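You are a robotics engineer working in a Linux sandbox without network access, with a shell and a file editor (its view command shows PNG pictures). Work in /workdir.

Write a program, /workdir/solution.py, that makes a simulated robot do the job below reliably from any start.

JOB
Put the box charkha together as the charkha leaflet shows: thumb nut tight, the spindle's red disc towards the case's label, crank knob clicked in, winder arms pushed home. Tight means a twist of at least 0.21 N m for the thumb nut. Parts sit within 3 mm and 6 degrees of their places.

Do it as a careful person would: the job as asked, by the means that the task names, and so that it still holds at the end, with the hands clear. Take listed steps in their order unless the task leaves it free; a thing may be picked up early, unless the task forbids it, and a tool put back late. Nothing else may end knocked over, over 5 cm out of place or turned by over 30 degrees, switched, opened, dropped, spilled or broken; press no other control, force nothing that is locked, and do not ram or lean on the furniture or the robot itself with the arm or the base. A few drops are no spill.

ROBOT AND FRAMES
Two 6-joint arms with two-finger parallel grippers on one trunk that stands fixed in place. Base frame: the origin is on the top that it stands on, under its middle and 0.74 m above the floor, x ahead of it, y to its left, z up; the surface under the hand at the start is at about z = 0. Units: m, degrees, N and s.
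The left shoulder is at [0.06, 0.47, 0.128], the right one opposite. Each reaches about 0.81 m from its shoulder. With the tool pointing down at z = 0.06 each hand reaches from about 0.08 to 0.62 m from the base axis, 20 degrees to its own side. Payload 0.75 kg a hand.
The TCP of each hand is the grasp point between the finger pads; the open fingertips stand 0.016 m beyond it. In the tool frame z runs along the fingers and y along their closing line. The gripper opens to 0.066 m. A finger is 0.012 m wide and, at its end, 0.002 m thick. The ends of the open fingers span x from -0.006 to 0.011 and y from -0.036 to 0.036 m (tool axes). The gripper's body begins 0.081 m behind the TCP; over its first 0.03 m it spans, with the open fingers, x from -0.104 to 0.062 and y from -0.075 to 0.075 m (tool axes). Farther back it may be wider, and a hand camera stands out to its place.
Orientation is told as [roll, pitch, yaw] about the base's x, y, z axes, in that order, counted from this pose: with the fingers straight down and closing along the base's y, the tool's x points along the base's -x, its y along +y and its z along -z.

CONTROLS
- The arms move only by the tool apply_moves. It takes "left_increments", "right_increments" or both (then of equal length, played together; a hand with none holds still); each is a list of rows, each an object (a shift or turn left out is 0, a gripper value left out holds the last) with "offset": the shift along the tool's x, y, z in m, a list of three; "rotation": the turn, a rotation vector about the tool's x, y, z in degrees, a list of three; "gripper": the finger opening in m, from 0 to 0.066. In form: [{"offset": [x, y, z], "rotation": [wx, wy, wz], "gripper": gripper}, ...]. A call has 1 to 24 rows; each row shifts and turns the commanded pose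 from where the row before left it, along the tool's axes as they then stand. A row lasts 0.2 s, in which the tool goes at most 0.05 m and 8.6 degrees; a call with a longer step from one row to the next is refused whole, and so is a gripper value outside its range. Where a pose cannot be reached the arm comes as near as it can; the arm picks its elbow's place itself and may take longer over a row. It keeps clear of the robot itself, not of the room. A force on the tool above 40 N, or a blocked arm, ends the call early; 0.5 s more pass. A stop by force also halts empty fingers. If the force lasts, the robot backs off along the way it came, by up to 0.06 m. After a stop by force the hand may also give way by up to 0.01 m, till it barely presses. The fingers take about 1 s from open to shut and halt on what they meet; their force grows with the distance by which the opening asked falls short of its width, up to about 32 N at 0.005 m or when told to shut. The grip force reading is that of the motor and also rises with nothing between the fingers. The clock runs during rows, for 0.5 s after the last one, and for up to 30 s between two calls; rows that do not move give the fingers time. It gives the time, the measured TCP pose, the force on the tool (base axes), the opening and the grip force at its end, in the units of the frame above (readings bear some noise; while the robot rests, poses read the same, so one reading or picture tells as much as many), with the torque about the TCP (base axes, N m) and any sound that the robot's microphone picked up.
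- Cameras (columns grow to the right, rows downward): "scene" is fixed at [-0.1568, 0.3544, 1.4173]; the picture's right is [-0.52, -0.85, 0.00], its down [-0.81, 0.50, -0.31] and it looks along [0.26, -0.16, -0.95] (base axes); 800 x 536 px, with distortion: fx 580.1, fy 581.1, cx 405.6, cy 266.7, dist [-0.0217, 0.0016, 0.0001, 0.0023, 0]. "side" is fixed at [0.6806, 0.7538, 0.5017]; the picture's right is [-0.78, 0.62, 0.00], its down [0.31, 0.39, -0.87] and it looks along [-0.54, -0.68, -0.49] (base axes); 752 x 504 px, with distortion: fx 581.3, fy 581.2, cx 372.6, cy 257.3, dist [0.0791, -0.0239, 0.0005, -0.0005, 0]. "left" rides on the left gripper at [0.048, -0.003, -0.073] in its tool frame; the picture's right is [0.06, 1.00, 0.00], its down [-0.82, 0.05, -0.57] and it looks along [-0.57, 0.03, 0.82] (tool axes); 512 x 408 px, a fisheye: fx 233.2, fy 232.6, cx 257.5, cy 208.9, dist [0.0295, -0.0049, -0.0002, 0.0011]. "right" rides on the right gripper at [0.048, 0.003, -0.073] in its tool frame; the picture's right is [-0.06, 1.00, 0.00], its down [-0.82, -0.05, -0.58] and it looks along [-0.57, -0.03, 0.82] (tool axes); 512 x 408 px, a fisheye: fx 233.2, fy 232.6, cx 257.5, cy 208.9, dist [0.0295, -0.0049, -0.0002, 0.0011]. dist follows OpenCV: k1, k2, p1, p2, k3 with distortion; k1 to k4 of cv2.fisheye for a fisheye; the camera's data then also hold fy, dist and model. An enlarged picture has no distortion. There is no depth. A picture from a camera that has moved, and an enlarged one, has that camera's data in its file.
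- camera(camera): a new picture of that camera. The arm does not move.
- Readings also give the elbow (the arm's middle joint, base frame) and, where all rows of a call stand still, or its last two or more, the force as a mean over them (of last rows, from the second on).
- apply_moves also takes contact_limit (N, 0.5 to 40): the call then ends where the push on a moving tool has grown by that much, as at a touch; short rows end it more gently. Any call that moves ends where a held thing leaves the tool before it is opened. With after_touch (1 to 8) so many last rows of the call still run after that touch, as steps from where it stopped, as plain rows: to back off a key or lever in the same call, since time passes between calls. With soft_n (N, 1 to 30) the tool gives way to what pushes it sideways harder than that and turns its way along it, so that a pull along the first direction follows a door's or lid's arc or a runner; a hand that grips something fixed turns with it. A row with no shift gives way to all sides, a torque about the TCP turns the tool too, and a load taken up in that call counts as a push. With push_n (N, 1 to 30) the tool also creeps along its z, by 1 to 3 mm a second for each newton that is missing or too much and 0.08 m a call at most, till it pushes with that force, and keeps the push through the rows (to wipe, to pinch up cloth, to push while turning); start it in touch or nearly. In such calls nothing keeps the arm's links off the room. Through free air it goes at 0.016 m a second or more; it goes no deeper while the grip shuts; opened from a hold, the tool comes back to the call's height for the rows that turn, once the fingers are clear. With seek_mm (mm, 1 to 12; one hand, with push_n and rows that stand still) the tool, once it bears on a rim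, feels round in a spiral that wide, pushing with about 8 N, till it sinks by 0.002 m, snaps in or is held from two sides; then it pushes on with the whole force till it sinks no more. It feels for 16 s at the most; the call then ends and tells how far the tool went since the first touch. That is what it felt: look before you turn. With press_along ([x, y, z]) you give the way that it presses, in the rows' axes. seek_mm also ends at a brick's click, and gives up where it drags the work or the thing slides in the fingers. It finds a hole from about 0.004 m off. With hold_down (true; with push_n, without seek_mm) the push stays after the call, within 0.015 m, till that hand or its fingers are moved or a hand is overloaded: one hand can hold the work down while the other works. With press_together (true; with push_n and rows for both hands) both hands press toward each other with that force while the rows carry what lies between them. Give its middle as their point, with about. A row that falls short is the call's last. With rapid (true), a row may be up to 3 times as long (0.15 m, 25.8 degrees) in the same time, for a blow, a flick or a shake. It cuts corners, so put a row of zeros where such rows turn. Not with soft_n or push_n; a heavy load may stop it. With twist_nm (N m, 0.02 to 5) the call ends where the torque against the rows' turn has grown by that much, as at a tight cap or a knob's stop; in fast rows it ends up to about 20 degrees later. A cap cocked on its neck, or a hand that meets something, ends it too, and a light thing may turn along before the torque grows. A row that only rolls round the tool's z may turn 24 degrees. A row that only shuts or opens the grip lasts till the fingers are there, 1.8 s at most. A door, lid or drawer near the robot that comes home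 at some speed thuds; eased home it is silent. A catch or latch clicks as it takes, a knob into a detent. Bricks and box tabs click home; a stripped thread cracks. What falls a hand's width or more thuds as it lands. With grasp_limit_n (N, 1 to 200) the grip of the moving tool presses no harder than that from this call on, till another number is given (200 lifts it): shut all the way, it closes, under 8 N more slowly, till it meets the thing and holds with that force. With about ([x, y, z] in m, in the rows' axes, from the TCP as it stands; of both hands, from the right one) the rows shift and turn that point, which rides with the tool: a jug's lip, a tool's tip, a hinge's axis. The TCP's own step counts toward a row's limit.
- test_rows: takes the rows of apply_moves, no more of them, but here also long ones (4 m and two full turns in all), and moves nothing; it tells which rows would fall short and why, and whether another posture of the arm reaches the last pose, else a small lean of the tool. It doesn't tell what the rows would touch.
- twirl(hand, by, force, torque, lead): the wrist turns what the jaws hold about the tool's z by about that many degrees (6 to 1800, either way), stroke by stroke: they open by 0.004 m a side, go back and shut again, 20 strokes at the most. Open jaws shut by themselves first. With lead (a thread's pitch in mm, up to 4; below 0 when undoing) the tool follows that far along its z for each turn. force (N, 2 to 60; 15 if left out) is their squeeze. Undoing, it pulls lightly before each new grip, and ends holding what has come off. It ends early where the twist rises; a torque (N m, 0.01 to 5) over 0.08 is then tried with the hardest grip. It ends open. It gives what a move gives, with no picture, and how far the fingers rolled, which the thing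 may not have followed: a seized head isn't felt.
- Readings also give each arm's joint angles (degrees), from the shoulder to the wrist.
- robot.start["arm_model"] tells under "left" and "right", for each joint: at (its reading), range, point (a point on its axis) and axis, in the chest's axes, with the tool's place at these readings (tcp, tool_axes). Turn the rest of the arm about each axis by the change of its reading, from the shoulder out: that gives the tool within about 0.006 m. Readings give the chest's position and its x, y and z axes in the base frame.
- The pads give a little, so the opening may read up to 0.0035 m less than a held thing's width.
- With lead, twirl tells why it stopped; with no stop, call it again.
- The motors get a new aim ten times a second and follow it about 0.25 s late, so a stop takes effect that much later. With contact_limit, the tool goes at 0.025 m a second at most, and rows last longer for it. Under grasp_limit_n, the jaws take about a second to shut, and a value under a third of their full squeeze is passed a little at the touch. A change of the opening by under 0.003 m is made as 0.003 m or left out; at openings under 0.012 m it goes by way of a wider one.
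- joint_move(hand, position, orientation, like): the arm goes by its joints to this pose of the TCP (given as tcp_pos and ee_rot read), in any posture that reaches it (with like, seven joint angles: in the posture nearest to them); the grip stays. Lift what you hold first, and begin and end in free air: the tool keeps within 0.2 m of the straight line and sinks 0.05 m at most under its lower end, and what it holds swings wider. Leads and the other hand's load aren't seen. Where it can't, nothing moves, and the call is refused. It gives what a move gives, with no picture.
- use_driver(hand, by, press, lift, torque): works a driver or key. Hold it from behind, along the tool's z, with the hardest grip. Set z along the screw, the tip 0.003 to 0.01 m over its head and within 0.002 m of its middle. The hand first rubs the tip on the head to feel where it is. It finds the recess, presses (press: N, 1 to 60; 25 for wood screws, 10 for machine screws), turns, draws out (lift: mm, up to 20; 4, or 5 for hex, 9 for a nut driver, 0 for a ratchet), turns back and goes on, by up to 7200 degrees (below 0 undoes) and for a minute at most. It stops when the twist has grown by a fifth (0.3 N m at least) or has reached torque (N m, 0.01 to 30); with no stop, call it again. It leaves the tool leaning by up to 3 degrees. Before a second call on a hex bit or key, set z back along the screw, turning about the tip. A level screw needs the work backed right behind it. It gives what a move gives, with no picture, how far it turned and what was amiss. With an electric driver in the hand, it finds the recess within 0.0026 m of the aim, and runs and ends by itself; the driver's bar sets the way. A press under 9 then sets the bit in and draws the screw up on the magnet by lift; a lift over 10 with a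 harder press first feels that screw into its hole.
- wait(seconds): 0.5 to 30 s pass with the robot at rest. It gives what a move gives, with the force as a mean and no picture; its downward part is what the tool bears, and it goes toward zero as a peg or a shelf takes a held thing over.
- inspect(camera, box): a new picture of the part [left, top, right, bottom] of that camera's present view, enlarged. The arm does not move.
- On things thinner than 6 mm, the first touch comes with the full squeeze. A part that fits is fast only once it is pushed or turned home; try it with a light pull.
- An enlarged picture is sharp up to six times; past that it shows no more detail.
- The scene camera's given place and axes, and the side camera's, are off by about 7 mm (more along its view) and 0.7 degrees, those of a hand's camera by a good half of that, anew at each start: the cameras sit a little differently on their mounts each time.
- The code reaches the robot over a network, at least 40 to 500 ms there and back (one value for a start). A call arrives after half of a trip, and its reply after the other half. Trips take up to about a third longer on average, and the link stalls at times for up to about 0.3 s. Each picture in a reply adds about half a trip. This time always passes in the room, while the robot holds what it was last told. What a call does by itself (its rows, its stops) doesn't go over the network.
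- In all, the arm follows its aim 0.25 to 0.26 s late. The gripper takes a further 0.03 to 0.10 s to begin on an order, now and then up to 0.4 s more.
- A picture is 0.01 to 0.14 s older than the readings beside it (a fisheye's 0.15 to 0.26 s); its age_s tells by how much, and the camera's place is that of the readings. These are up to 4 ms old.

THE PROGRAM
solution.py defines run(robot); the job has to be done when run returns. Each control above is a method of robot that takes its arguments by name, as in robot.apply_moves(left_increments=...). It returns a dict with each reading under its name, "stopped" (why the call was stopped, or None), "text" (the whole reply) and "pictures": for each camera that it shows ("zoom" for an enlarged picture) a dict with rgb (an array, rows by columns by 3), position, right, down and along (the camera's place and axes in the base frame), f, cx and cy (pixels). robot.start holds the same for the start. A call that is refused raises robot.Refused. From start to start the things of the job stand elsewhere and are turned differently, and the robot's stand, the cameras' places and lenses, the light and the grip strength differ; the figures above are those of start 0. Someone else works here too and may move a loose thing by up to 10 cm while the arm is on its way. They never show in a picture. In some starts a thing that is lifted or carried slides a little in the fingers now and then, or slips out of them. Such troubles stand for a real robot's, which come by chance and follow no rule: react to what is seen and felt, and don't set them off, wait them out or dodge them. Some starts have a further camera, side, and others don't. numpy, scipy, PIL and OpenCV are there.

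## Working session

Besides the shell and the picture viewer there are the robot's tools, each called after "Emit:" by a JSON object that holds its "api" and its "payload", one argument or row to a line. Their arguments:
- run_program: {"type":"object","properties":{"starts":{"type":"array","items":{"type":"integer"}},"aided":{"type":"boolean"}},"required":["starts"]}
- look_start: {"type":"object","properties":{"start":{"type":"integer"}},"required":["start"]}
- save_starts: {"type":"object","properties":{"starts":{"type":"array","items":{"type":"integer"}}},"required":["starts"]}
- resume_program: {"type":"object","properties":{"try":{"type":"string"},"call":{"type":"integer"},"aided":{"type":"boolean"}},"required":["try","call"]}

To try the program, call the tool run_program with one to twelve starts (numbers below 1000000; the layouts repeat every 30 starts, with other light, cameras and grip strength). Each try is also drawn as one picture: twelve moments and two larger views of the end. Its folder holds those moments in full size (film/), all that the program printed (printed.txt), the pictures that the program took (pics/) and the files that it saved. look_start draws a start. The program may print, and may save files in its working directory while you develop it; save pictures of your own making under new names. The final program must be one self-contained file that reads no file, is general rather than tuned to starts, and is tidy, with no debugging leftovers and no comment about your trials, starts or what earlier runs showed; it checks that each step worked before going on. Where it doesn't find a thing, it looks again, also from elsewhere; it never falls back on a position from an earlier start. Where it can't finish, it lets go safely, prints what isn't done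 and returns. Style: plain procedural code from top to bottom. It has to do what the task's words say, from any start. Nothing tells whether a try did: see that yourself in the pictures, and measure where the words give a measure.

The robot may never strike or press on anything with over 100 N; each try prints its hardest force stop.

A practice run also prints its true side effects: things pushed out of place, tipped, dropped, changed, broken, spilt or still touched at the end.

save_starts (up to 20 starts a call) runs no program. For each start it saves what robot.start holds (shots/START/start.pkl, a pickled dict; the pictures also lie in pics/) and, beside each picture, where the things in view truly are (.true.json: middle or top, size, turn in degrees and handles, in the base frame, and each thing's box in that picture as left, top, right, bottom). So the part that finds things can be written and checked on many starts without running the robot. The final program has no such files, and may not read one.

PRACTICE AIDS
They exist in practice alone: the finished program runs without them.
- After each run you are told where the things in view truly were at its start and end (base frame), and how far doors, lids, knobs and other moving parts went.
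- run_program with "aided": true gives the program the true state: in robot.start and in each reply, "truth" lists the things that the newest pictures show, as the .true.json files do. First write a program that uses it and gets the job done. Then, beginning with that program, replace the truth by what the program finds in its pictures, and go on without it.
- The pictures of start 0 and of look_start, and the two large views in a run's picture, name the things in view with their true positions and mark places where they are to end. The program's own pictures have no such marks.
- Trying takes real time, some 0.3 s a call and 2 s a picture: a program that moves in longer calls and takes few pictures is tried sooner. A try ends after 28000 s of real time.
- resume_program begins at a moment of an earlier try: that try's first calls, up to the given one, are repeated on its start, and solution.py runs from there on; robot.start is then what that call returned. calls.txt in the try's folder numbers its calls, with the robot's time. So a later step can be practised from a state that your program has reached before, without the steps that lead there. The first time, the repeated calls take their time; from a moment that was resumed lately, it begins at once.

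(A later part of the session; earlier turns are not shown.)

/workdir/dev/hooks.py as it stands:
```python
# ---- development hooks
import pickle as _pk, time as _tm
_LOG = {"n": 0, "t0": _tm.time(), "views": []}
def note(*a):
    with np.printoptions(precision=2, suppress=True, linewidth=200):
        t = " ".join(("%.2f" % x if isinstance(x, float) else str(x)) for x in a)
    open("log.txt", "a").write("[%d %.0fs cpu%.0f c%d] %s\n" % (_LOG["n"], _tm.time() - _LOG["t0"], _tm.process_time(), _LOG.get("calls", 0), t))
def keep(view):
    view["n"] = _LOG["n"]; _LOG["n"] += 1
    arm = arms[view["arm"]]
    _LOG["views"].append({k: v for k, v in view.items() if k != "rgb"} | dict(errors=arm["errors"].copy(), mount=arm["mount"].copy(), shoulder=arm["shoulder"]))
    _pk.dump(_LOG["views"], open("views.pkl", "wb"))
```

```bash
cd /workdir && ls -la src dev && wc -l src/*.py && cat build.sh
```

```text
dev:
total 20972
drwxr-xr-x 3 agent agent     4096 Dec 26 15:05 .
drwxr-xr-x 8 agent agent     4096 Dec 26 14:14 ..
drwxr-xr-x 2 agent agent     4096 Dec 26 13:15 __pycache__
-rw-r--r-- 1 agent agent 10113208 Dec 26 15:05 bundle.pkl
-rw-r--r-- 1 agent agent     7043 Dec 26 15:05 bundle.py
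-rw-r--r-- 1 agent agent     7232 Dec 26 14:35 cal13.pkl
-rw-r--r-- 1 agent agent    73396 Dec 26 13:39 casefits.pkl
-rw-r--r-- 1 agent agent   308567 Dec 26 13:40 casefits2.pkl
-rw-r--r-- 1 agent agent     4445 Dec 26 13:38 core.py
-rw-r--r-- 1 agent agent     2124 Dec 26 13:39 d_case.py
-rw-r--r-- 1 agent agent      783 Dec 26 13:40 d_case2.py
-rw-r--r-- 1 agent agent     1393 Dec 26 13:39 d_fing.py
-rw-r--r-- 1 agent agent      493 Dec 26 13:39 d_fing2.py
-rw-r--r-- 1 agent agent     3156 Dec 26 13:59 d_parts.py
-rw-r--r-- 1 agent agent      250 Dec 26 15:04 dimlib.py
-rw-r--r-- 1 agent agent     3465 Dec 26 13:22 dims.py
-rw-r--r-- 1 agent agent     3184 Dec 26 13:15 drv.py
-rw-r--r-- 1 agent agent      480 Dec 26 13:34 e1.py
-rw-r--r-- 1 agent agent      504 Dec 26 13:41 em.py
-rw-r--r-- 1 agent agent     2180 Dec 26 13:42 em2.py
-rw-r--r-- 1 agent agent     1384 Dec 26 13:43 em3.py
-rw-r--r-- 1 agent agent      563 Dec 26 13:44 fr1.py
-rw-r--r-- 1 agent agent      616 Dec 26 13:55 fr2.py
-rw-r--r-- 1 agent agent      561 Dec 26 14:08 fr3.py
-rw-r--r-- 1 agent agent     1324 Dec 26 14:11 fr4.py
-rw-r--r-- 1 agent agent      717 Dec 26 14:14 hooks.py
-rw-r--r-- 1 agent agent     2182 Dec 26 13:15 kin.py
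-rw-r--r-- 1 agent agent      327 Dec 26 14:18 lay.py
-rw-r--r-- 1 agent agent     2515 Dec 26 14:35 lib.py
-rw-r--r-- 1 agent agent  2558064 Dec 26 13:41 m0.png
-rw-r--r-- 1 agent agent  2493363 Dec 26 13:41 m1.png
-rw-r--r-- 1 agent agent  2533764 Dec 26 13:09 m2.png
-rw-r--r-- 1 agent agent  3179616 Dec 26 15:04 s.png
-rw-r--r-- 1 agent agent      858 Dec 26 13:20 sheet.py
-rw-r--r-- 1 agent agent     1057 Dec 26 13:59 t.py
-rw-r--r-- 1 agent agent      652 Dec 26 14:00 t2.py
-rw-r--r-- 1 agent agent      901 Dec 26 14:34 t_cal.py
-rw-r--r-- 1 agent agent     2043 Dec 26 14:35 t_col.py
-rw-r--r-- 1 agent agent      471 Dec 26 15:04 t_d1.py
-rw-r--r-- 1 agent agent     2220 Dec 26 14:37 t_find.py
-rw-r--r-- 1 agent agent      588 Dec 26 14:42 t_s.py
-rw-r--r-- 1 agent agent      779 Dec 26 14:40 t_w.py
-rw-r--r-- 1 agent agent      795 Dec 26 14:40 t_w2.py
-rw-r--r-- 1 agent agent     1112 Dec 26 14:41 t_w3.py
-rw-r--r-- 1 agent agent     1436 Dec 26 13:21 tri.py
-rw-r--r-- 1 agent agent      362 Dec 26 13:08 truth.py
-rw-r--r-- 1 agent agent      556 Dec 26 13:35 v1.py
-rw-r--r-- 1 agent agent      173 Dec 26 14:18 v2.py
-rw-r--r-- 1 agent agent     5824 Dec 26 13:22 vis.py
-rw-r--r-- 1 agent agent     1433 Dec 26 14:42 x_dims.py
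-rw-r--r-- 1 agent agent     1523 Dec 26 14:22 x_probe.py
-rw-r--r-- 1 agent agent     1292 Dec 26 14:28 x_survey.py

src:
total 88
drwxr-xr-x 2 agent agent  4096 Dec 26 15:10 .
drwxr-xr-x 8 agent agent  4096 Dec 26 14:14 ..
-rw-r--r-- 1 agent agent  2046 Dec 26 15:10 a_math.py
-rw-r--r-- 1 agent agent  3763 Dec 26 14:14 b_solids.py
-rw-r--r-- 1 agent agent  6550 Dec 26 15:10 c_models.py
-rw-r--r-- 1 agent agent  9986 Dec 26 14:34 d_fit.py
-rw-r--r-- 1 agent agent  8077 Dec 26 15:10 e_arm.py
-rw-r--r-- 1 agent agent  4291 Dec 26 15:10 f_clear.py
-rw-r--r-- 1 agent agent  2729 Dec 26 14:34 g_look.py
-rw-r--r-- 1 agent agent  2914 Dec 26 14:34 h_calib.py
-rw-r--r-- 1 agent agent 10412 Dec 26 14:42 i_find.py
-rw-r--r-- 1 agent agent  3917 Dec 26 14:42 j_survey.py
-rw-r--r-- 1 agent agent  9528 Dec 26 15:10 k_plan.py
  100 src/a_math.py
   90 src/b_solids.py
  127 src/c_models.py
  208 src/d_fit.py
  189 src/e_arm.py
  112 src/f_clear.py
   60 src/g_look.py
   60 src/h_calib.py
  207 src/i_find.py
   93 src/j_survey.py
  180 src/k_plan.py
 1426 total
#!/bin/bash
# build.sh [dev script]: concatenates src into solution.py; "final" strips the debug lines
cd /workdir
if [ "$1" == final ]; then cat src/*.py | grep -v '#DBG' > solution.py
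else cat src/*.py dev/hooks.py ${1:+dev/$1.py} > solution.py; fi
python3 -c "import ast;ast.parse(open('solution.py').read())" && wc -l solution.py
```

```bash
cd /workdir && cat src/a_math.py src/b_solids.py src/c_models.py
```

```text
"""Put the box charkha together, part by part, in the order of its leaflet.

The hand cameras do all the measuring: 3D models of the parts, the case and the
fingers are fitted to the edges in their pictures.
"""
from functools import lru_cache

import numpy as np
import cv2
from scipy.optimize import least_squares
from scipy.spatial import ConvexHull, cKDTree
from scipy.spatial.transform import Rotation

MM = 1e-3
DEG = np.pi / 180
UP = np.array([0.0, 0.0, 1.0])
inv = np.linalg.inv
norm = np.linalg.norm


# ---------------------------------------------------------------- poses

def rot_x(a):
    c, s = np.cos(a), np.sin(a)
    return np.array([[1, 0, 0], [0, c, -s], [0, s, c]])


def rot_y(a):
    c, s = np.cos(a), np.sin(a)
    return np.array([[c, 0, s], [0, 1, 0], [-s, 0, c]])


def rot_z(a):
    c, s = np.cos(a), np.sin(a)
    return np.array([[c, -s, 0], [s, c, 0], [0, 0, 1]])


def rot(vector):
    return cv2.Rodrigues(np.asarray(vector, float))[0]


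def rotvec(R):
    return Rotation.from_matrix(R[:3, :3]).as_rotvec()


def pose(R=np.eye(3), p=(0, 0, 0)):
    M = np.eye(4)
    M[:3, :3] = R
    M[:3, 3] = p
    return M


def shift(x, y, z):
    return pose(p=(x, y, z))


def twist(x):
    """Pose from a shift and a rotation vector."""
    return pose(rot(x[3:6]), x[:3])


def untwist(M):
    return np.r_[M[:3, 3], rotvec(M)]


def apply(M, X):
    return np.asarray(X) @ M[:3, :3].T + M[:3, 3]


def unit(v):
    return v / (norm(v, axis=-1, keepdims=True) + 1e-15)


def wrap(a, period=2 * np.pi):
    return (a + period / 2) % period - period / 2


def heading(v):
    return np.arctan2(v[1], v[0])


def tilt_of(M):
    return np.arccos(np.clip(M[2, 2], -1, 1))


def turn_onto(a, b):
    """The shortest rotation that takes the direction a to the direction b."""
    axis = np.cross(a, b)
    return rot(unit(axis) * np.arctan2(norm(axis), np.dot(a, b)))


def about(point, R):
    """A rotation about a point."""
    return pose(R, point - R @ point)


def upright(p, yaw=0.0):
    return pose(rot_z(yaw), p)


# ---------------------------------------------------------------- solid models (sizes in mm)

def cell(normals, points, corners, colour):
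    """A convex piece of a model: its planes, bounding sphere and colour."""
    corners = corners.reshape(-1, 3)
    middle = (corners.min(0) + corners.max(0)) / 2
    return {"planes": np.c_[normals, (normals * points).sum(1)], "corners": corners, "middle": middle,
            "radius": norm(corners - middle, axis=1).max(), "colour": np.array(colour, float)}


def loft(rings, colour):
    """A solid through parallel convex polygons. An edge is its two ends and its two face normals."""
    V = np.asarray(rings, float) * MM
    cap = unit(np.cross(V[0], np.roll(V[0], -1, 0)).sum(0))
    if cap @ (V[-1].mean(0) - V[0].mean(0)) < 0:
        V, cap = V[:, ::-1], -cap
    W = np.roll(V, -1, 1)
    n = unit(np.cross(W[1:] - V[:-1], V[1:] - W[:-1]))
    caps = np.tile(cap, (1, V.shape[1], 1))
    bands = np.concatenate([-caps, n, caps])
    edges = np.concatenate([np.stack([V, W, bands[:-1], bands[1:]], 2).reshape(-1, 4, 3),
                            np.stack([V[:-1], V[1:], n, np.roll(n, 1, 1)], 2).reshape(-1, 4, 3)])
    cells = [cell(np.vstack([n[k], -cap, cap]), np.vstack([V[k], V[k, 0], V[k + 1, 0]]), V[k:k + 2], colour)
             for k in range(len(V) - 1) if (V[k + 1, 0] - V[k, 0]) @ cap > 1e-6]
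    return {"edges": edges, "cells": cells}


def rect(x0, x1, y0, y1, z):
    return [(x0, y0, z), (x1, y0, z), (x1, y1, z), (x0, y1, z)]


def circle(r, z, x=0.0, y=0.0, n=32):
    a = np.arange(n) * 2 * np.pi / n
    r = r * (1 + (np.pi / n) ** 2 / 3)
    return np.c_[x + r * np.cos(a), y + r * np.sin(a), np.full(n, z)]


def box(x0, x1, y0, y1, z0, z1, colour):
    return loft([rect(x0, x1, y0, y1, z0), rect(x0, x1, y0, y1, z1)], colour)


def lathe(profile, colour, x=0.0, y=0.0, n=32):
    return loft([circle(r, z, x, y, n) for r, z in profile], colour)


def bulk(model):
    """The model as something that only hides what lies behind it."""
    return {"edges": model["edges"][:0], "cells": model["cells"]}


def opening(ring, normal, colour):
    """A hole's mouth, as a dark patch on a face."""
    ring, normal = np.asarray(ring, float), np.asarray(normal, float)
    patch = loft([ring - 0.1 * normal, ring + 0.02 * normal], colour)
    return {"edges": patch["edges"][len(ring):2 * len(ring)], "cells": patch["cells"]}


def join(*models):
    return {"edges": np.concatenate([m["edges"] for m in models]), "cells": sum((m["cells"] for m in models), [])}


def skin(model, gap=4 * MM):
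    """Points all over a model's surface, about so far apart."""
    points = []
    for c in model["cells"]:
        low, high = c["corners"].reshape(2, -1, 1, 3)
        outlines = [low, high]
        for ring in (low, high):
            outlines += list(np.linspace(ring, ring.mean(0), 2 + int(norm(ring - ring.mean(0), axis=2).max() / gap)))
        outlines += list(np.linspace(low, high, 2 + int(norm(high - low, axis=2).max() / gap)))
        for ring in outlines:
            side = np.roll(ring, 1, 0) - ring
            along = np.linspace(0, 1, 1 + int(norm(side, axis=2).max() / gap), endpoint=False)
            points.append((ring + along[:, None] * side).reshape(-1, 3))
    points = np.vstack(points)
    return points[np.unique(np.round(points / gap), axis=0, return_index=True)[1]]


def placed(model, M):
    R, p = M[:3, :3], M[:3, 3]
    edges = model["edges"] @ R.T
    edges[:, :2] += p
    cells = []
    for c in model["cells"]:
        n = c["planes"][:, :3] @ R.T
        cells.append(dict(c, planes=np.c_[n, c["planes"][:, 3] + n @ p], corners=apply(M, c["corners"]),
                          middle=apply(M, c["middle"])))
    return {"edges": edges, "cells": cells}


# ---------------------------------------------------------------- the kit and the gripper

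CLOTH, HOLE, BLACK = (95, 115, 135), (45, 32, 22), (62, 60, 60)
TEAK, BEECH, ROSEWOOD, RED = (170, 115, 78), (225, 178, 112), (105, 64, 58), (215, 40, 45)
STEEL, BRASS, ALUMINIUM = (170, 158, 145), (205, 165, 60), (190, 192, 192)

FLOOR, RIM, STUD_X, TALL_X, SHORT_X = 16, 24.45, -108, -22, 105
STUD_TOP, TALL_TOP, SHORT_TOP = 42.3, 85.6, 66.2
HOLDER_HOLE, NOTCH_X, CRANK_X, DISC_TOP, SOCKET_Z = 22, -26, 48, 11.5, 31.5


def bore(r, z, x=0.0):
    return opening(circle(r, z, x, 0, 16), UP, HOLE)


def case_fittings():
    pins = [lathe([(2.8, FLOOR), (2.8, top - 2), (1.9, top)], STEEL, x, 0, 12)
            for x, top in ((STUD_X, STUD_TOP), (TALL_X, TALL_TOP), (SHORT_X, SHORT_TOP))]
    return join(*pins, *[box(-166, -126.4, y - 3.1, y + 3.1, FLOOR, 20.8, ROSEWOOD) for y in (-32.9, 32.9)])


def case_model():
    outer, inner = (-190.1, 190.1, -80, 80), (-183.2, 183.2, -73.15, 73.15)
    rims = loft([rect(*outer, 0), rect(*outer, RIM), rect(*inner, RIM + 1e-4), rect(*inner, FLOOR)], TEAK)
    boards = [box(*outer, 0, FLOOR, TEAK)]
    boards += [box(*outer[:2], inner[k], outer[k], 0, RIM, TEAK) for k in (2, 3)]
    boards += [box(inner[k], outer[k], *outer[2:], 0, RIM, TEAK) for k in (0, 1)]
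    return join({"edges": rims["edges"][4:16], "cells": []}, *map(bulk, boards), case_fittings())


def holder_model():
    pieces = [box(-38, 38, -29, 29, 0, 11.7, BEECH), bore(3.55, 11.7, HOLDER_HOLE)]
    for s in (1, -1):
        pieces.append(box(NOTCH_X - 10.9, NOTCH_X + 10.9, 21.05 * s, 29 * s, 11.7, 33.8, BEECH))
        pieces += [loft([rect(NOTCH_X + k * gap, NOTCH_X + k * 10.9, 21.05 * s, 29 * s, z)
                         for gap, z in ((2.1, 33.8), (2.1, 39.7), (5.9, 45.9))], BEECH) for k in (1, -1)]
    return join(*pieces)


def hub_model():
    socket = opening([(25, y, SOCKET_Z + z) for y, z in ((-6.3, -6.1), (6.3, -6.1), (6.3, 6.1), (-6.3, 6.1))],
                     (1, 0, 0), (15, 10, 10))
    return join(box(-25, 25, -25, 25, 20, 42, ROSEWOOD), lathe([(15, 0), (15, 20)], ROSEWOOD),
                *[placed(socket, upright((0, 0, 0), k * np.pi / 2)) for k in range(4)])


def winder_arm_model():
    bar = loft([[(x, -w, 6 - w), (x, w, 6 - w), (x, w, 6 + w), (x, -w, 6 + w)]
                for x, w in ((-44.1, 4.35), (-40, 6.08), (44.1, 6.08))], BEECH)
    return join(bar, lathe([(4.45, 12.08), (2.45, 27.7), (4.8, 36), (3.05, 39.1)], BEECH, 37.1, 0, 12))


MODELS = {
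    "case": case_model(),
    "spindle holder": holder_model(),
    "thumb nut": join(lathe([(13.85, 5), (13.85, 17)], ALUMINIUM), lathe([(7, 0), (7, 5)], ALUMINIUM), bore(3.28, 17)),
    "spindle": join(lathe([(1.45, -42), (1.45, 80), (0.8, 82)], STEEL, n=8), lathe([(10.65, 36.1), (10.65, 38.1)], RED),
                    lathe([(5.5, -19), (6.75, -17.5), (6.75, -4), (4.95, 0), (6.75, 4), (6.75, 17.5), (5.5, 19)],
                          BLACK, n=16)),
    "brass bush": join(lathe([(8.4, 0), (8.98, 0.6), (8.98, 11.5), (8.4, 12.1)], BRASS), bore(3.28, 12.1)),
    "small wheel": join(lathe([(44, 16.3), (44, 24.7)], BEECH, n=48), lathe([(15.2, 24.7), (15.2, 40)], BEECH),
                        lathe([(15, 0), (15, 16.3)], BEECH), bore(3.27, 40)),
    "large wheel": join(lathe([(66, 1.3), (66, DISC_TOP)], BEECH, n=64), lathe([(15.3, DISC_TOP), (15.3, 32)], BEECH),
                        bulk(lathe([(15, 0), (15, 1.3)], BEECH)), bore(3.25, 32)),
    "crank knob": join(lathe([(1.7, 0), (2.87, 1.9), (2.87, 10)], STEEL, n=12),
                       lathe([(7.9, 10), (7.9, 13.1), (6.45, 17), (8.93, 26.1), (8.85, 36.8), (5, 41)], RED, n=20)),
    "winder hub": hub_model(),
    "winder arm": winder_arm_model(),
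    "spindle rest": join(box(-32, 32, -18, 18, 0, 7.3, TEAK),
                         *[box(21 * s, 29 * s, 2.2 * k, 10 * k, 7.3, 24.8, TEAK) for s in (1, -1) for k in (1, -1)]),
    "knob block": join(box(-30, 30, -20, 20, 0, 20, TEAK), bore(3.5, 20)),
    "mast": lathe([(50, 0), (50, 45), (28, 65), (28, 400)], BLACK, n=12),
    "arm base": lathe([(103, 0), (103, 15), (78, 30), (78, 160)], BLACK, n=16),
}
MODELS["wheel with hole"] = join(MODELS["large wheel"], bore(3, DISC_TOP, CRANK_X))
ON_REST = pose(rot_y(np.pi / 2), (0, 0, 21.3 * MM))
MODELS["spindle on rest"] = join(MODELS["spindle rest"], placed(MODELS["spindle"], ON_REST))
ROUND = ("thumb nut", "brass bush", "small wheel", "large wheel", "crank knob", "spindle")


@lru_cache(None)
def skin_of(kind):
    return skin(MODELS[kind], {"mast": 12, "arm base": 12, "case": 5}.get(kind, 3.5) * MM)


@lru_cache(None)
def middle_of(kind):
    return skin_of(kind).mean(0) * ((0, 0, 1) if kind in ROUND else 1)


@lru_cache(None)
def stances(kind):
    """The poses in which a part can lie on a flat top, its middle over the origin; the usual one first."""
    planes = ConvexHull(np.vstack([c["corners"] for c in MODELS[kind]["cells"]])).equations
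    down, height = planes[:, :3], -(planes[:, :3] @ middle_of(kind) + planes[:, 3])
    steady = (height / np.maximum(down @ down.T, 1e-9)).min(1) > height - 1e-6
    upright_first = down[:, 2] < -0.999 if kind not in ("crank knob", "spindle") else 0
    found = []
    for k in np.argsort(height - upright_first):
        if steady[k] and not any(abs(down[k, 2] + M[2, 2]) < 0.1 if kind in ROUND else -M[2, :3] @ down[k] > 0.96
                                 for M in found):
            R = turn_onto(down[k], -UP) if down[k, 2] < 0.999 else rot_x(np.pi)
            found.append(pose(R, UP * height[k] - R @ middle_of(kind)))
    return found


def finger(side, g):
    return loft([rect(-20.3, 17.8, side * (g / 2 + 5.1), side * (g / 2 + 25.2), -35),
                 rect(-1.9, 8, side * g / 2, side * (g / 2 + 1.5), 15.9)], BLACK)


@lru_cache(64)
def seen_fingers(g):
    """The fingers at an opening of g mm as the hand camera sees them, in the tool's frame."""
    return join(*[dict(finger(s, g), edges=finger(s, g)["edges"][4:]) for s in (1, -1)],
                *[bulk(box(-30, 28, s * (g / 2 + 5), s * (g / 2 + 70), -68, -27, BLACK)) for s in (1, -1)])


@lru_cache(64)
def gripper(g):
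    """The room that the hand takes at an opening of g mm, with some to spare round its body."""
    return join(*[finger(s, g) for s in (1, -1)],
                *[box(-26, 24, s * (g / 2 + 4), s * (g / 2 + 44), -81, -30, BLACK) for s in (1, -1)],
                box(-110, 67, -80, 80, -150, -76, BLACK), box(28, 68, -22, 22, -81, -66, BLACK),
                box(-40, 40, -40, 40, -240, -150, BLACK))
```

```bash
cd /workdir && cat src/d_fit.py src/e_arm.py
```

```text
# ---------------------------------------------------------------- fitting models to pictures

def pixels(view, X):
    """Where points of the camera's frame lie in the picture."""
    x, y, z = X[..., 0], X[..., 1], X[..., 2]
    if view.get("model") == "fisheye":
        r = np.hypot(x, y) + 1e-12
        t = np.arctan2(r, z)
        k1, k2, k3, k4 = view["dist"]
        s = t * (1 + t * t * (k1 + t * t * (k2 + t * t * (k3 + t * t * k4)))) / r
    else:
        s = 1 / np.maximum(z, 1e-3)
    return np.stack([view["cx"] + view["f"] * s * x, view["cy"] + view.get("fy", view["f"]) * s * y], -1)


def pixel_rays(view):
    """The direction of each pixel of a fisheye picture, in the camera's frame."""
    h, w = view["rgb"].shape[:2]
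    x, y = np.meshgrid((np.arange(w) - view["cx"]) / view["f"], (np.arange(h) - view["cy"]) / view["fy"])
    r, t = np.hypot(x, y) + 1e-12, np.linspace(0, 1.55, 300)
    t = np.interp(r, (pixels(view, np.c_[np.sin(t), 0 * t, np.cos(t)])[:, 0] - view["cx"]) / view["f"], t)
    return np.stack([np.sin(t) * x / r, np.sin(t) * y / r, np.cos(t)], -1).astype(np.float32)


def in_picture(view, u, margin=4):
    h, w = view["rgb"].shape[:2]
    ok = (u[..., 0] > margin) & (u[..., 0] < w - 1 - margin) & (u[..., 1] > margin) & (u[..., 1] < h - 1 - margin)
    if view.get("model") == "fisheye":
        ok &= np.hypot(u[..., 0] - view["cx"], u[..., 1] - view["cy"]) < 0.48 * w - margin
    return ok


def tones(rgb):
    """Brightness and two hue channels, on a log scale so that shadows change only the first."""
    g = np.log(np.asarray(rgb, np.float32) + 24)
    return np.stack([g.mean(-1) / 0.3, (g[..., 0] - g[..., 2]) / 0.22, (g[..., 0] - g[..., 1]) / 0.18], -1)


def cast(scene, eye, rays):
    """Distance to, and shaded colour of, the first solid along each ray."""
    depth = np.full(len(rays), 9.0)
    colour = np.tile(np.array(CLOTH, float), (len(rays), 1))
    for model, M in scene:
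        R = M[:3, :3]
        o, d = (eye - M[:3, 3]) @ R, rays @ R
        for c in model["cells"]:
            to = c["middle"] - o
            near = np.flatnonzero(to @ to - np.maximum(d @ to, 0) ** 2 < c["radius"] ** 2)
            if len(near) == 0:
                continue
            n = c["planes"][:, :3]
            rate = d[near] @ n.T
            t = (c["planes"][:, 3] - n @ o) / np.where(rate == 0, 1e-12, rate)
            entry = np.where(rate < 0, t, -1.0)
            face = entry.argmax(1)
            first = entry[np.arange(len(near)), face]
            hit = (first > 0) & (first < np.where(rate >= 0, t, 9.0).min(1)) & (first < depth[near])
            depth[near[hit]] = first[hit]
            colour[near[hit]] = c["colour"] * (0.5 + 0.5 * np.maximum(n[face[hit]] @ R[2], -0.3))[:, None]
    return depth, colour


def outline(model, M, view, others=(), gap=5.0, most=450):
    """Sample points on the model's visible edges, with the step in tone expected across each."""
    C = view["pose"]
    eye, E = C[:3, 3], model["edges"]
    to_eye = apply(inv(M), eye) - E[:, 0]
    front, front2 = (to_eye * E[:, 2]).sum(1) > 0, (to_eye * E[:, 3]).sum(1) > 0
    index = np.flatnonzero((front != front2) | (front & ((E[:, 2] * E[:, 3]).sum(1) < 0.87)))
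    K = inv(C) @ M
    steps = np.linspace(0, 1, 9)
    ends = apply(K, E[index, :1] + steps[:, None] * (E[index, 1:2] - E[index, :1]))
    u = pixels(view, ends)
    seen = in_picture(view, u, -60) & (ends[..., 2] > 0.01)
    length = np.minimum(norm(np.diff(u, axis=1), axis=2), 300) * (seen[:, 1:] | seen[:, :-1])
    total = np.r_[0, np.cumsum(length)]
    gap = max(gap, total[-1] / (2 * most))
    at = np.arange(gap / 2, total[-1], gap)
    k = np.searchsorted(total, at) - 1
    edge, part = index[k // 8], (k % 8 + (at - total[k]) / (total[k + 1] - total[k])) / 8
    X = E[edge, 0] + part[:, None] * (E[edge, 1] - E[edge, 0])
    D = unit(E[edge, 1] - E[edge, 0])
    ok = in_picture(view, pixels(view, apply(K, X)))
    edge, part, X, D = edge[ok], part[ok], X[ok], D[ok]
    to = apply(M, X) - eye
    ray = unit(to)
    across = unit(np.cross(ray, D @ M[:3, :3].T)) / view["f"]
    scene = [(model, M), *others, *[hider for hider in view["hiders"] if hider[0] is not model]]
    depth, colour = cast(scene, eye, np.vstack([unit(ray + across), unit(ray - across)]))
    depth, colour = depth.reshape(2, -1), colour.reshape(2, -1, 3)
    step = tones(colour[0]) - tones(colour[1])
    slack = 0.6 * MM + 4 * norm(to, axis=1) / view["f"]
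    ok = (depth.max(0) > norm(to, axis=1) - slack) & (depth.min(0) > norm(to, axis=1) - 6 * slack)
    ok &= norm(step, axis=1) > 0.4
    return {"X": X[ok], "D": D[ok], "step": unit(step[ok]), "edge": edge[ok], "part": part[ok],
            "weight": np.minimum(1, norm(step[ok], axis=1) / 2)}


def linearise(samples, M, view):
    """Pixels and normals of the samples, and how the pixels move with a twist of the model."""
    K = inv(view["pose"]) @ M
    X = samples["X"]
    P = apply(K, X)
    u = pixels(view, P)
    J = np.stack([(pixels(view, P + 1e-6 * K[:3, a]) - u) / 1e-6 for a in range(3)], 2)
    tangent = unit((J @ samples["D"][..., None])[..., 0])
    return u, np.c_[-tangent[:, 1], tangent[:, 0]], np.concatenate([J, np.cross(X[:, None], J)], 2)


def toned(view, level=0):
    """The picture's tones, halved in size so many times."""
    levels = view.setdefault("tones", [])
    while len(levels) <= level:
        levels.append(cv2.pyrDown(levels[-1]) if levels else tones(view["rgb"]))
    return levels[level]


def likeness(change, step):
    """How well measured changes in tone agree with the expected steps, from 0 to 1."""
    along = np.maximum((change * step).sum(-1), 0) ** 2
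    return along / (along + 0.25) * along / ((change * change).sum(-1) + 1e-6)


def read_at(image, u):
    u = u.astype(np.float32)
    return cv2.remap(image, u[..., 0], u[..., 1], cv2.INTER_LINEAR, borderMode=cv2.BORDER_REPLICATE)


def search(sets, M, spread, rng, count=700):
    """A coarse-to-fine random search for the twist that lays the samples on like edges."""
    lin = []
    for view, samples in sets:
        pick = slice(None, None, 1 + len(samples["X"]) * len(sets) // 160)
        lin.append((view, samples["step"][pick].astype(np.float32), samples["weight"][pick],
                    *[a[pick] for a in linearise(samples, M, view)]))
    x = rng.standard_normal((count, 6)) @ spread.T
    x[0], size, to_sigma = 0, 1.0, inv(spread)
    while True:
        score, finest = -0.01 * (norm(x @ to_sigma.T, axis=1) ** 2) / 6, True
        for view, step, weight, u, n, J in lin:
            reach = size * np.sqrt(((n[:, None] @ J @ spread) ** 2).sum((1, 2)).mean())
            level = int(np.clip(np.ceil(np.log2(reach / 3.5)), 0, 4))
            finest &= reach < 1.6
            at = (u + (x @ J.reshape(-1, 6).T).reshape(len(x), -1, 2)) / 2 ** level
            image = toned(view, level)
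            change = read_at(image, at + 1.3 * n) - read_at(image, at - 1.3 * n)
            score += likeness(change, step) @ weight / weight.sum() / len(lin)
        best = x[np.argsort(-score)[:12]]
        if finest or size < 0.02:
            return best[0]
        size /= 2
        x = best[np.arange(count // 2) % 12] + size * rng.standard_normal((count // 2, 6)) @ spread.T
        x[:12] = best


def edge_offsets(view, samples, u, n, reach):
    """For each sample, the distance along its normal to the likeliest edge, and that edge's likeness."""
    s = np.arange(-reach - 3, reach + 3.01, 0.5)
    line = u[:, None] + s[:, None] * n[:, None]
    side = 1.5 * np.c_[n[:, 1], -n[:, 0]][:, None]
    profile = sum(read_at(toned(view), line + k * side) for k in (-1, 0, 1)) / 3
    k = np.arange(-5, 6) * 0.5
    kernel = k * np.exp(-k * k / 1.3)
    change = cv2.filter2D(profile, -1, (3 * kernel / (kernel @ k))[None].astype(np.float32))[:, 5:-5]
    s = s[6:-6]
    along = (change * samples["step"][:, None]).sum(2)
    peak = (along[:, 1:-1] > along[:, :-2]) & (along[:, 1:-1] >= along[:, 2:])
    like = likeness(change[:, 1:-1], samples["step"][:, None]) * peak
    j, i = (like * np.exp(-(s / reach) ** 2)).argmax(1), np.arange(len(u))
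    a, b, c = along[i, j], along[i, j + 1], along[i, j + 2]
    return s[j] + np.clip(0.25 * (a - c) / np.minimum(a - 2 * b + c, -1e-6), -0.5, 0.5), like[i, j]


def fit(model, start, views, sigma, others=(), coarse=True):
    """Fit a model to pictures. sigma says how far it may be from start, along and about its own axes.

    Returns the pose, the share of its outline that lies on like edges, and the pose's covariance.
    """
    spread = np.diag(sigma) if np.ndim(sigma) == 1 else sigma
    prior = inv(spread @ spread.T)
    M, H, score = start, prior, 0.0
    for stage, reaches in enumerate([(), (4, 3), (2.5, 2, 2)]):
        if stage == 0 and not coarse:
            continue
        sets = [(v, outline(v.get("subject", model), M, v, others)) for v in views]
        sets = [(v, s) for v, s in sets if len(s["X"]) >= 8]
        if not sets:
            return start, 0.0, inv(prior)
        if stage == 0:
            M = M @ twist(search(sets, M, spread, np.random.default_rng(0)))
        for reach in reaches:
            rows = []
            for view, samples in sets:
                u, n, J = linearise(samples, M, view)
                d, like = edge_offsets(view, samples, u, n, reach)
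                rows.append(np.c_[(n[:, None] @ J)[:, 0], d, like, samples["weight"]])
            rows = np.vstack(rows)
            J, d, like, weight = rows[:, :6], *rows[:, 6:].T
            x, away = np.zeros(6), untwist(inv(start) @ M)
            for _ in range(4):
                w = like * weight / (1 + ((d - J @ x) / (0.35 * reach)) ** 2) ** 2
                H = prior + J.T @ (J * w[:, None])
                x = np.linalg.solve(H, J.T @ (w * d) - prior @ away)
            M = M @ twist(x)
            score = np.average(np.minimum(1, like / 0.4) * (np.abs(d - J @ x) < 1.2), weights=weight)
    return M, score, inv(H)


# ---------------------------------------------------------------- the arms

DOWN = np.diag([-1.0, 1.0, -1.0])
UPPER_ARM, FOREARM, HAND = np.array([0.05955, 0, 0.3]), 0.3, 0.1997
LOWEST = np.radians([-76, -100, 19, -165, 10, -173])
HIGHEST = np.radians([76, 69, 172, 165, 124, 173])
LEEWAY = np.radians([2, 2, 11, 5, 3, 6])
OPEN = 66

arms = {}


class Trouble(Exception):
    """An attempt at a step did not work out."""


def links(arm, q):
    """The elbow, the wrist and the tool's pose for the joint angles q."""
    R = rot_z(q[0]) @ rot_y(q[1])
    elbow = arm["shoulder"] + R @ UPPER_ARM
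    R = R @ rot_y(q[2])
    wrist = elbow + R[:, 2] * FOREARM
    R = R @ rot_z(q[3]) @ rot_y(q[4]) @ rot_z(q[5])
    return elbow, wrist, pose(R, wrist + R[:, 2] * HAND)


def joint_angles(arm, M):
    w = M[:3, 3] - M[:3, 2] * HAND - arm["shoulder"]
    d, upper, crank = norm(w), norm(UPPER_ARM), np.arctan2(UPPER_ARM[0], UPPER_ARM[2])
    bend = np.arccos(max(-1, min(1, (d * d - upper ** 2 - FOREARM ** 2) / (2 * upper * FOREARM))))
    lean = np.arctan2(np.hypot(w[0], w[1]), w[2]) - np.arctan2(FOREARM * np.sin(bend), upper + FOREARM * np.cos(bend))
    W = (rot_z(heading(w)) @ rot_y(lean + bend)).T @ M[:3, :3]
    return np.array([heading(w), lean - crank, bend + crank, np.arctan2(W[1, 2], W[0, 2]),
                     np.arccos(max(-1, min(1, W[2, 2]))), np.arctan2(W[2, 1], -W[2, 0])])


def tool_pose(arm, q=None):
    """Where the tool truly is when the joints read q, by the arm's calibration."""
    return shift(*arm["errors"][6:]) @ links(arm, (arm["q"] if q is None else q) + arm["errors"][:6])[2]


def aim(arm, M):
    """The joint readings at which the tool truly is at M."""
    return joint_angles(arm, shift(*-arm["errors"][6:]) @ M) - arm["errors"][:6]


def in_range(q, spare=0.0):
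    return bool((q > LOWEST + spare * LEEWAY).all() and (q < HIGHEST - spare * LEEWAY).all())


def droop(q):
    """How far each joint's command lies from the middle of the band in which its friction holds it."""
    return np.radians([0, -0.6 - np.sin(q[1] + 0.2), -0.48 * np.sin(q[1] + q[2]), 0, 0, 0])


def friction(q):
    """How far each joint trails its command while it turns."""
    return np.radians([0.33, 0.55 + 0.3 * abs(np.sin(q[1] + 0.2)), 0.42, 0.14, 0.18, 0.28])


def take_readings(reply):
    for name, arm in arms.items():
        R = Rotation.from_euler("xyz", reply[name + "_ee_rot"], degrees=True).as_matrix()
        arm["q"] = joint_angles(arm, pose(R @ DOWN, reply[name + "_tcp_pos"]))
        arm["width"] = reply[name + "_grip_width"] / MM
        arm["force"] = np.array(reply[name + "_contact_force"])
    return reply


def set_up_arms(robot):
    arms.clear()
    for name in ("left", "right"):
        shoulder = np.add(robot.start["arm_model"][name]["point"][1], robot.start["chest position"])
        arms[name] = {"name": name, "robot": robot, "shoulder": shoulder, "errors": np.zeros(9), "trim": np.zeros(6),
                      "opening": OPEN, "held": None, "sightings": []}
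    take_readings(robot.start)
    for name, arm in arms.items():
        arm["mount"] = inv(tool_pose(arm)) @ camera_pose(robot.start["pictures"][name])
        arm["rays"] = pixel_rays(robot.start["pictures"][name])
        lose_command(arm)


def lose_command(arm):
    """After a call that moved the commanded pose by itself, that pose is known only roughly."""
    arm["command"], arm["exact"] = arm["q"] + droop(arm["q"]), False


def renew_command(arm):
    """In free air, set the commanded pose anew if it is known only roughly."""
    if arm["exact"]:
        return
    q = np.clip(arm["q"] + droop(arm["q"]), LOWEST, HIGHEST)
    M = links(arm, q)[2]
    try:
        take_readings(arm["robot"].joint_move(
            hand=arm["name"], position=M[:3, 3].tolist(),
            orientation=Rotation.from_matrix(M[:3, :3] @ DOWN).as_euler("xyz", degrees=True).tolist()))
        arm["command"], arm["exact"] = q, True
    except arm["robot"].Refused:
        pass


def play(arm, commands, **options):
    """Take the commanded joint angles through these values, a row each or more. Returns the last reply."""
    rows, last = [], arm["command"]
    for command in commands:
        count = 1
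        while True:
            poses = [links(arm, q)[2] for q in np.linspace(last, command, count + 1)]
            steps = [untwist(inv(A) @ B) for A, B in zip(poses, poses[1:])]
            if all(norm(s[:3]) < 0.045 and norm(s[3:]) < 8.4 * DEG for s in steps):
                break
            count += 1 + count // 8
        rows += [{"offset": s[:3].tolist(), "rotation": np.degrees(s[3:]).tolist()} for s in steps]
        last = command
    if arm["opening"] != arm.get("told"):
        rows[len(rows) > 1]["gripper"] = arm["opening"] * MM
        arm["told"] = arm["opening"]
    for k in range(0, len(rows), 24):
        reply = take_readings(arm["robot"].apply_moves(**{arm["name"] + "_increments": rows[k:k + 24]}, **options))
        if reply["stopped"] or "out of reach" in reply["text"]:
            lose_command(arm)
            note("cut short", arm["name"], reply["stopped"], [t for t in reply["text"].split("\n") if "reach" in t])  #DBG
            reply["stopped"] = reply["stopped"] or "out of reach"
            return reply
    arm["command"] = last
    if "push_n" in options:
        lose_command(arm)
    return reply


def follow(arm, path, **options):
    """Lead the joints along a path of readings, allowing for their droop and friction."""
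    commands = []
    for before, q in zip([arm["q"], *path], path):
        step = q - before
        way = np.clip(step / (0.06 * np.abs(step).max() + 1e-9), -1, 1)
        commands.append(q + droop(q) + arm["trim"] + way * friction(q))
    return play(arm, commands + commands[-1:], **options)


def slide(arm, goal, step=0.02, start=None, **options):
    """Move the tool in a straight line."""
    start = tool_pose(arm) if start is None else start
    way, turn = goal[:3, 3] - start[:3, 3], rotvec(inv(start) @ goal)
    count = int(max(norm(way) / step, norm(turn) / (8 * DEG))) + 1
    path = [aim(arm, pose(start[:3, :3] @ rot(turn * s), start[:3, 3] + way * s))
            for s in np.arange(1, count + 1) / count]
    if not all(in_range(q) for q in path):
        raise Trouble("a straight move is out of reach")
    return follow(arm, path, **options)


def move(arm, goal, step=0.02, start=None):
    """The same, where nothing should be in the way."""
    stopped = slide(arm, goal, step, start)["stopped"]
    if stopped:
        raise Trouble("the %s hand was stopped (%s)" % (arm["name"], stopped))


def settle(arm, goal, way, tolerance, back=10 * MM):
    """Bring the tool to the goal along way, again and again until the joints' friction leaves it in line."""
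    q = aim(arm, goal)
    run_up = aim(arm, shift(*-way * back) @ goal) - q
    run_up = np.where(np.abs(run_up) < 0.5 * DEG, np.where(run_up < 0, -0.5, 0.5) * DEG, run_up)
    if not in_range(q) or not in_range(q + run_up):
        raise Trouble("the place is out of reach")
    for attempt in range(6):
        stopped = follow(arm, [q + run_up * s for s in (1, 1, 0.7, 0.4, 0.15, 0)])["stopped"]
        if stopped:
            raise Trouble("the %s hand was stopped (%s)" % (arm["name"], stopped))
        off = tool_pose(arm)[:3, 3] - goal[:3, 3]
        aside, turned = norm(off - way * (off @ way)), norm(rotvec(inv(goal) @ tool_pose(arm)))
        note("  settle", off / MM, turned / DEG, (arm["q"] - q) / DEG)  #DBG
        if max(aside, 0.05 * turned, abs(off @ way) / 3) < tolerance * (1 + 0.15 * attempt):
            return
        arm["trim"] = np.clip(arm["trim"] + (0.8 if attempt == 0 else 0.5) * (q - arm["q"]), -2 * DEG, 2 * DEG)


def rest(arm, seconds=0.5):
    return take_readings(arm["robot"].wait(seconds=seconds))


def set_fingers(arm, width):
    """Open or shut the fingers with the arm slack, so that it does not spring when they let go."""
    arm["opening"] = width
    return play(arm, [arm["q"] + droop(arm["q"]) if arm["exact"] else arm["command"]] * 3)
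```

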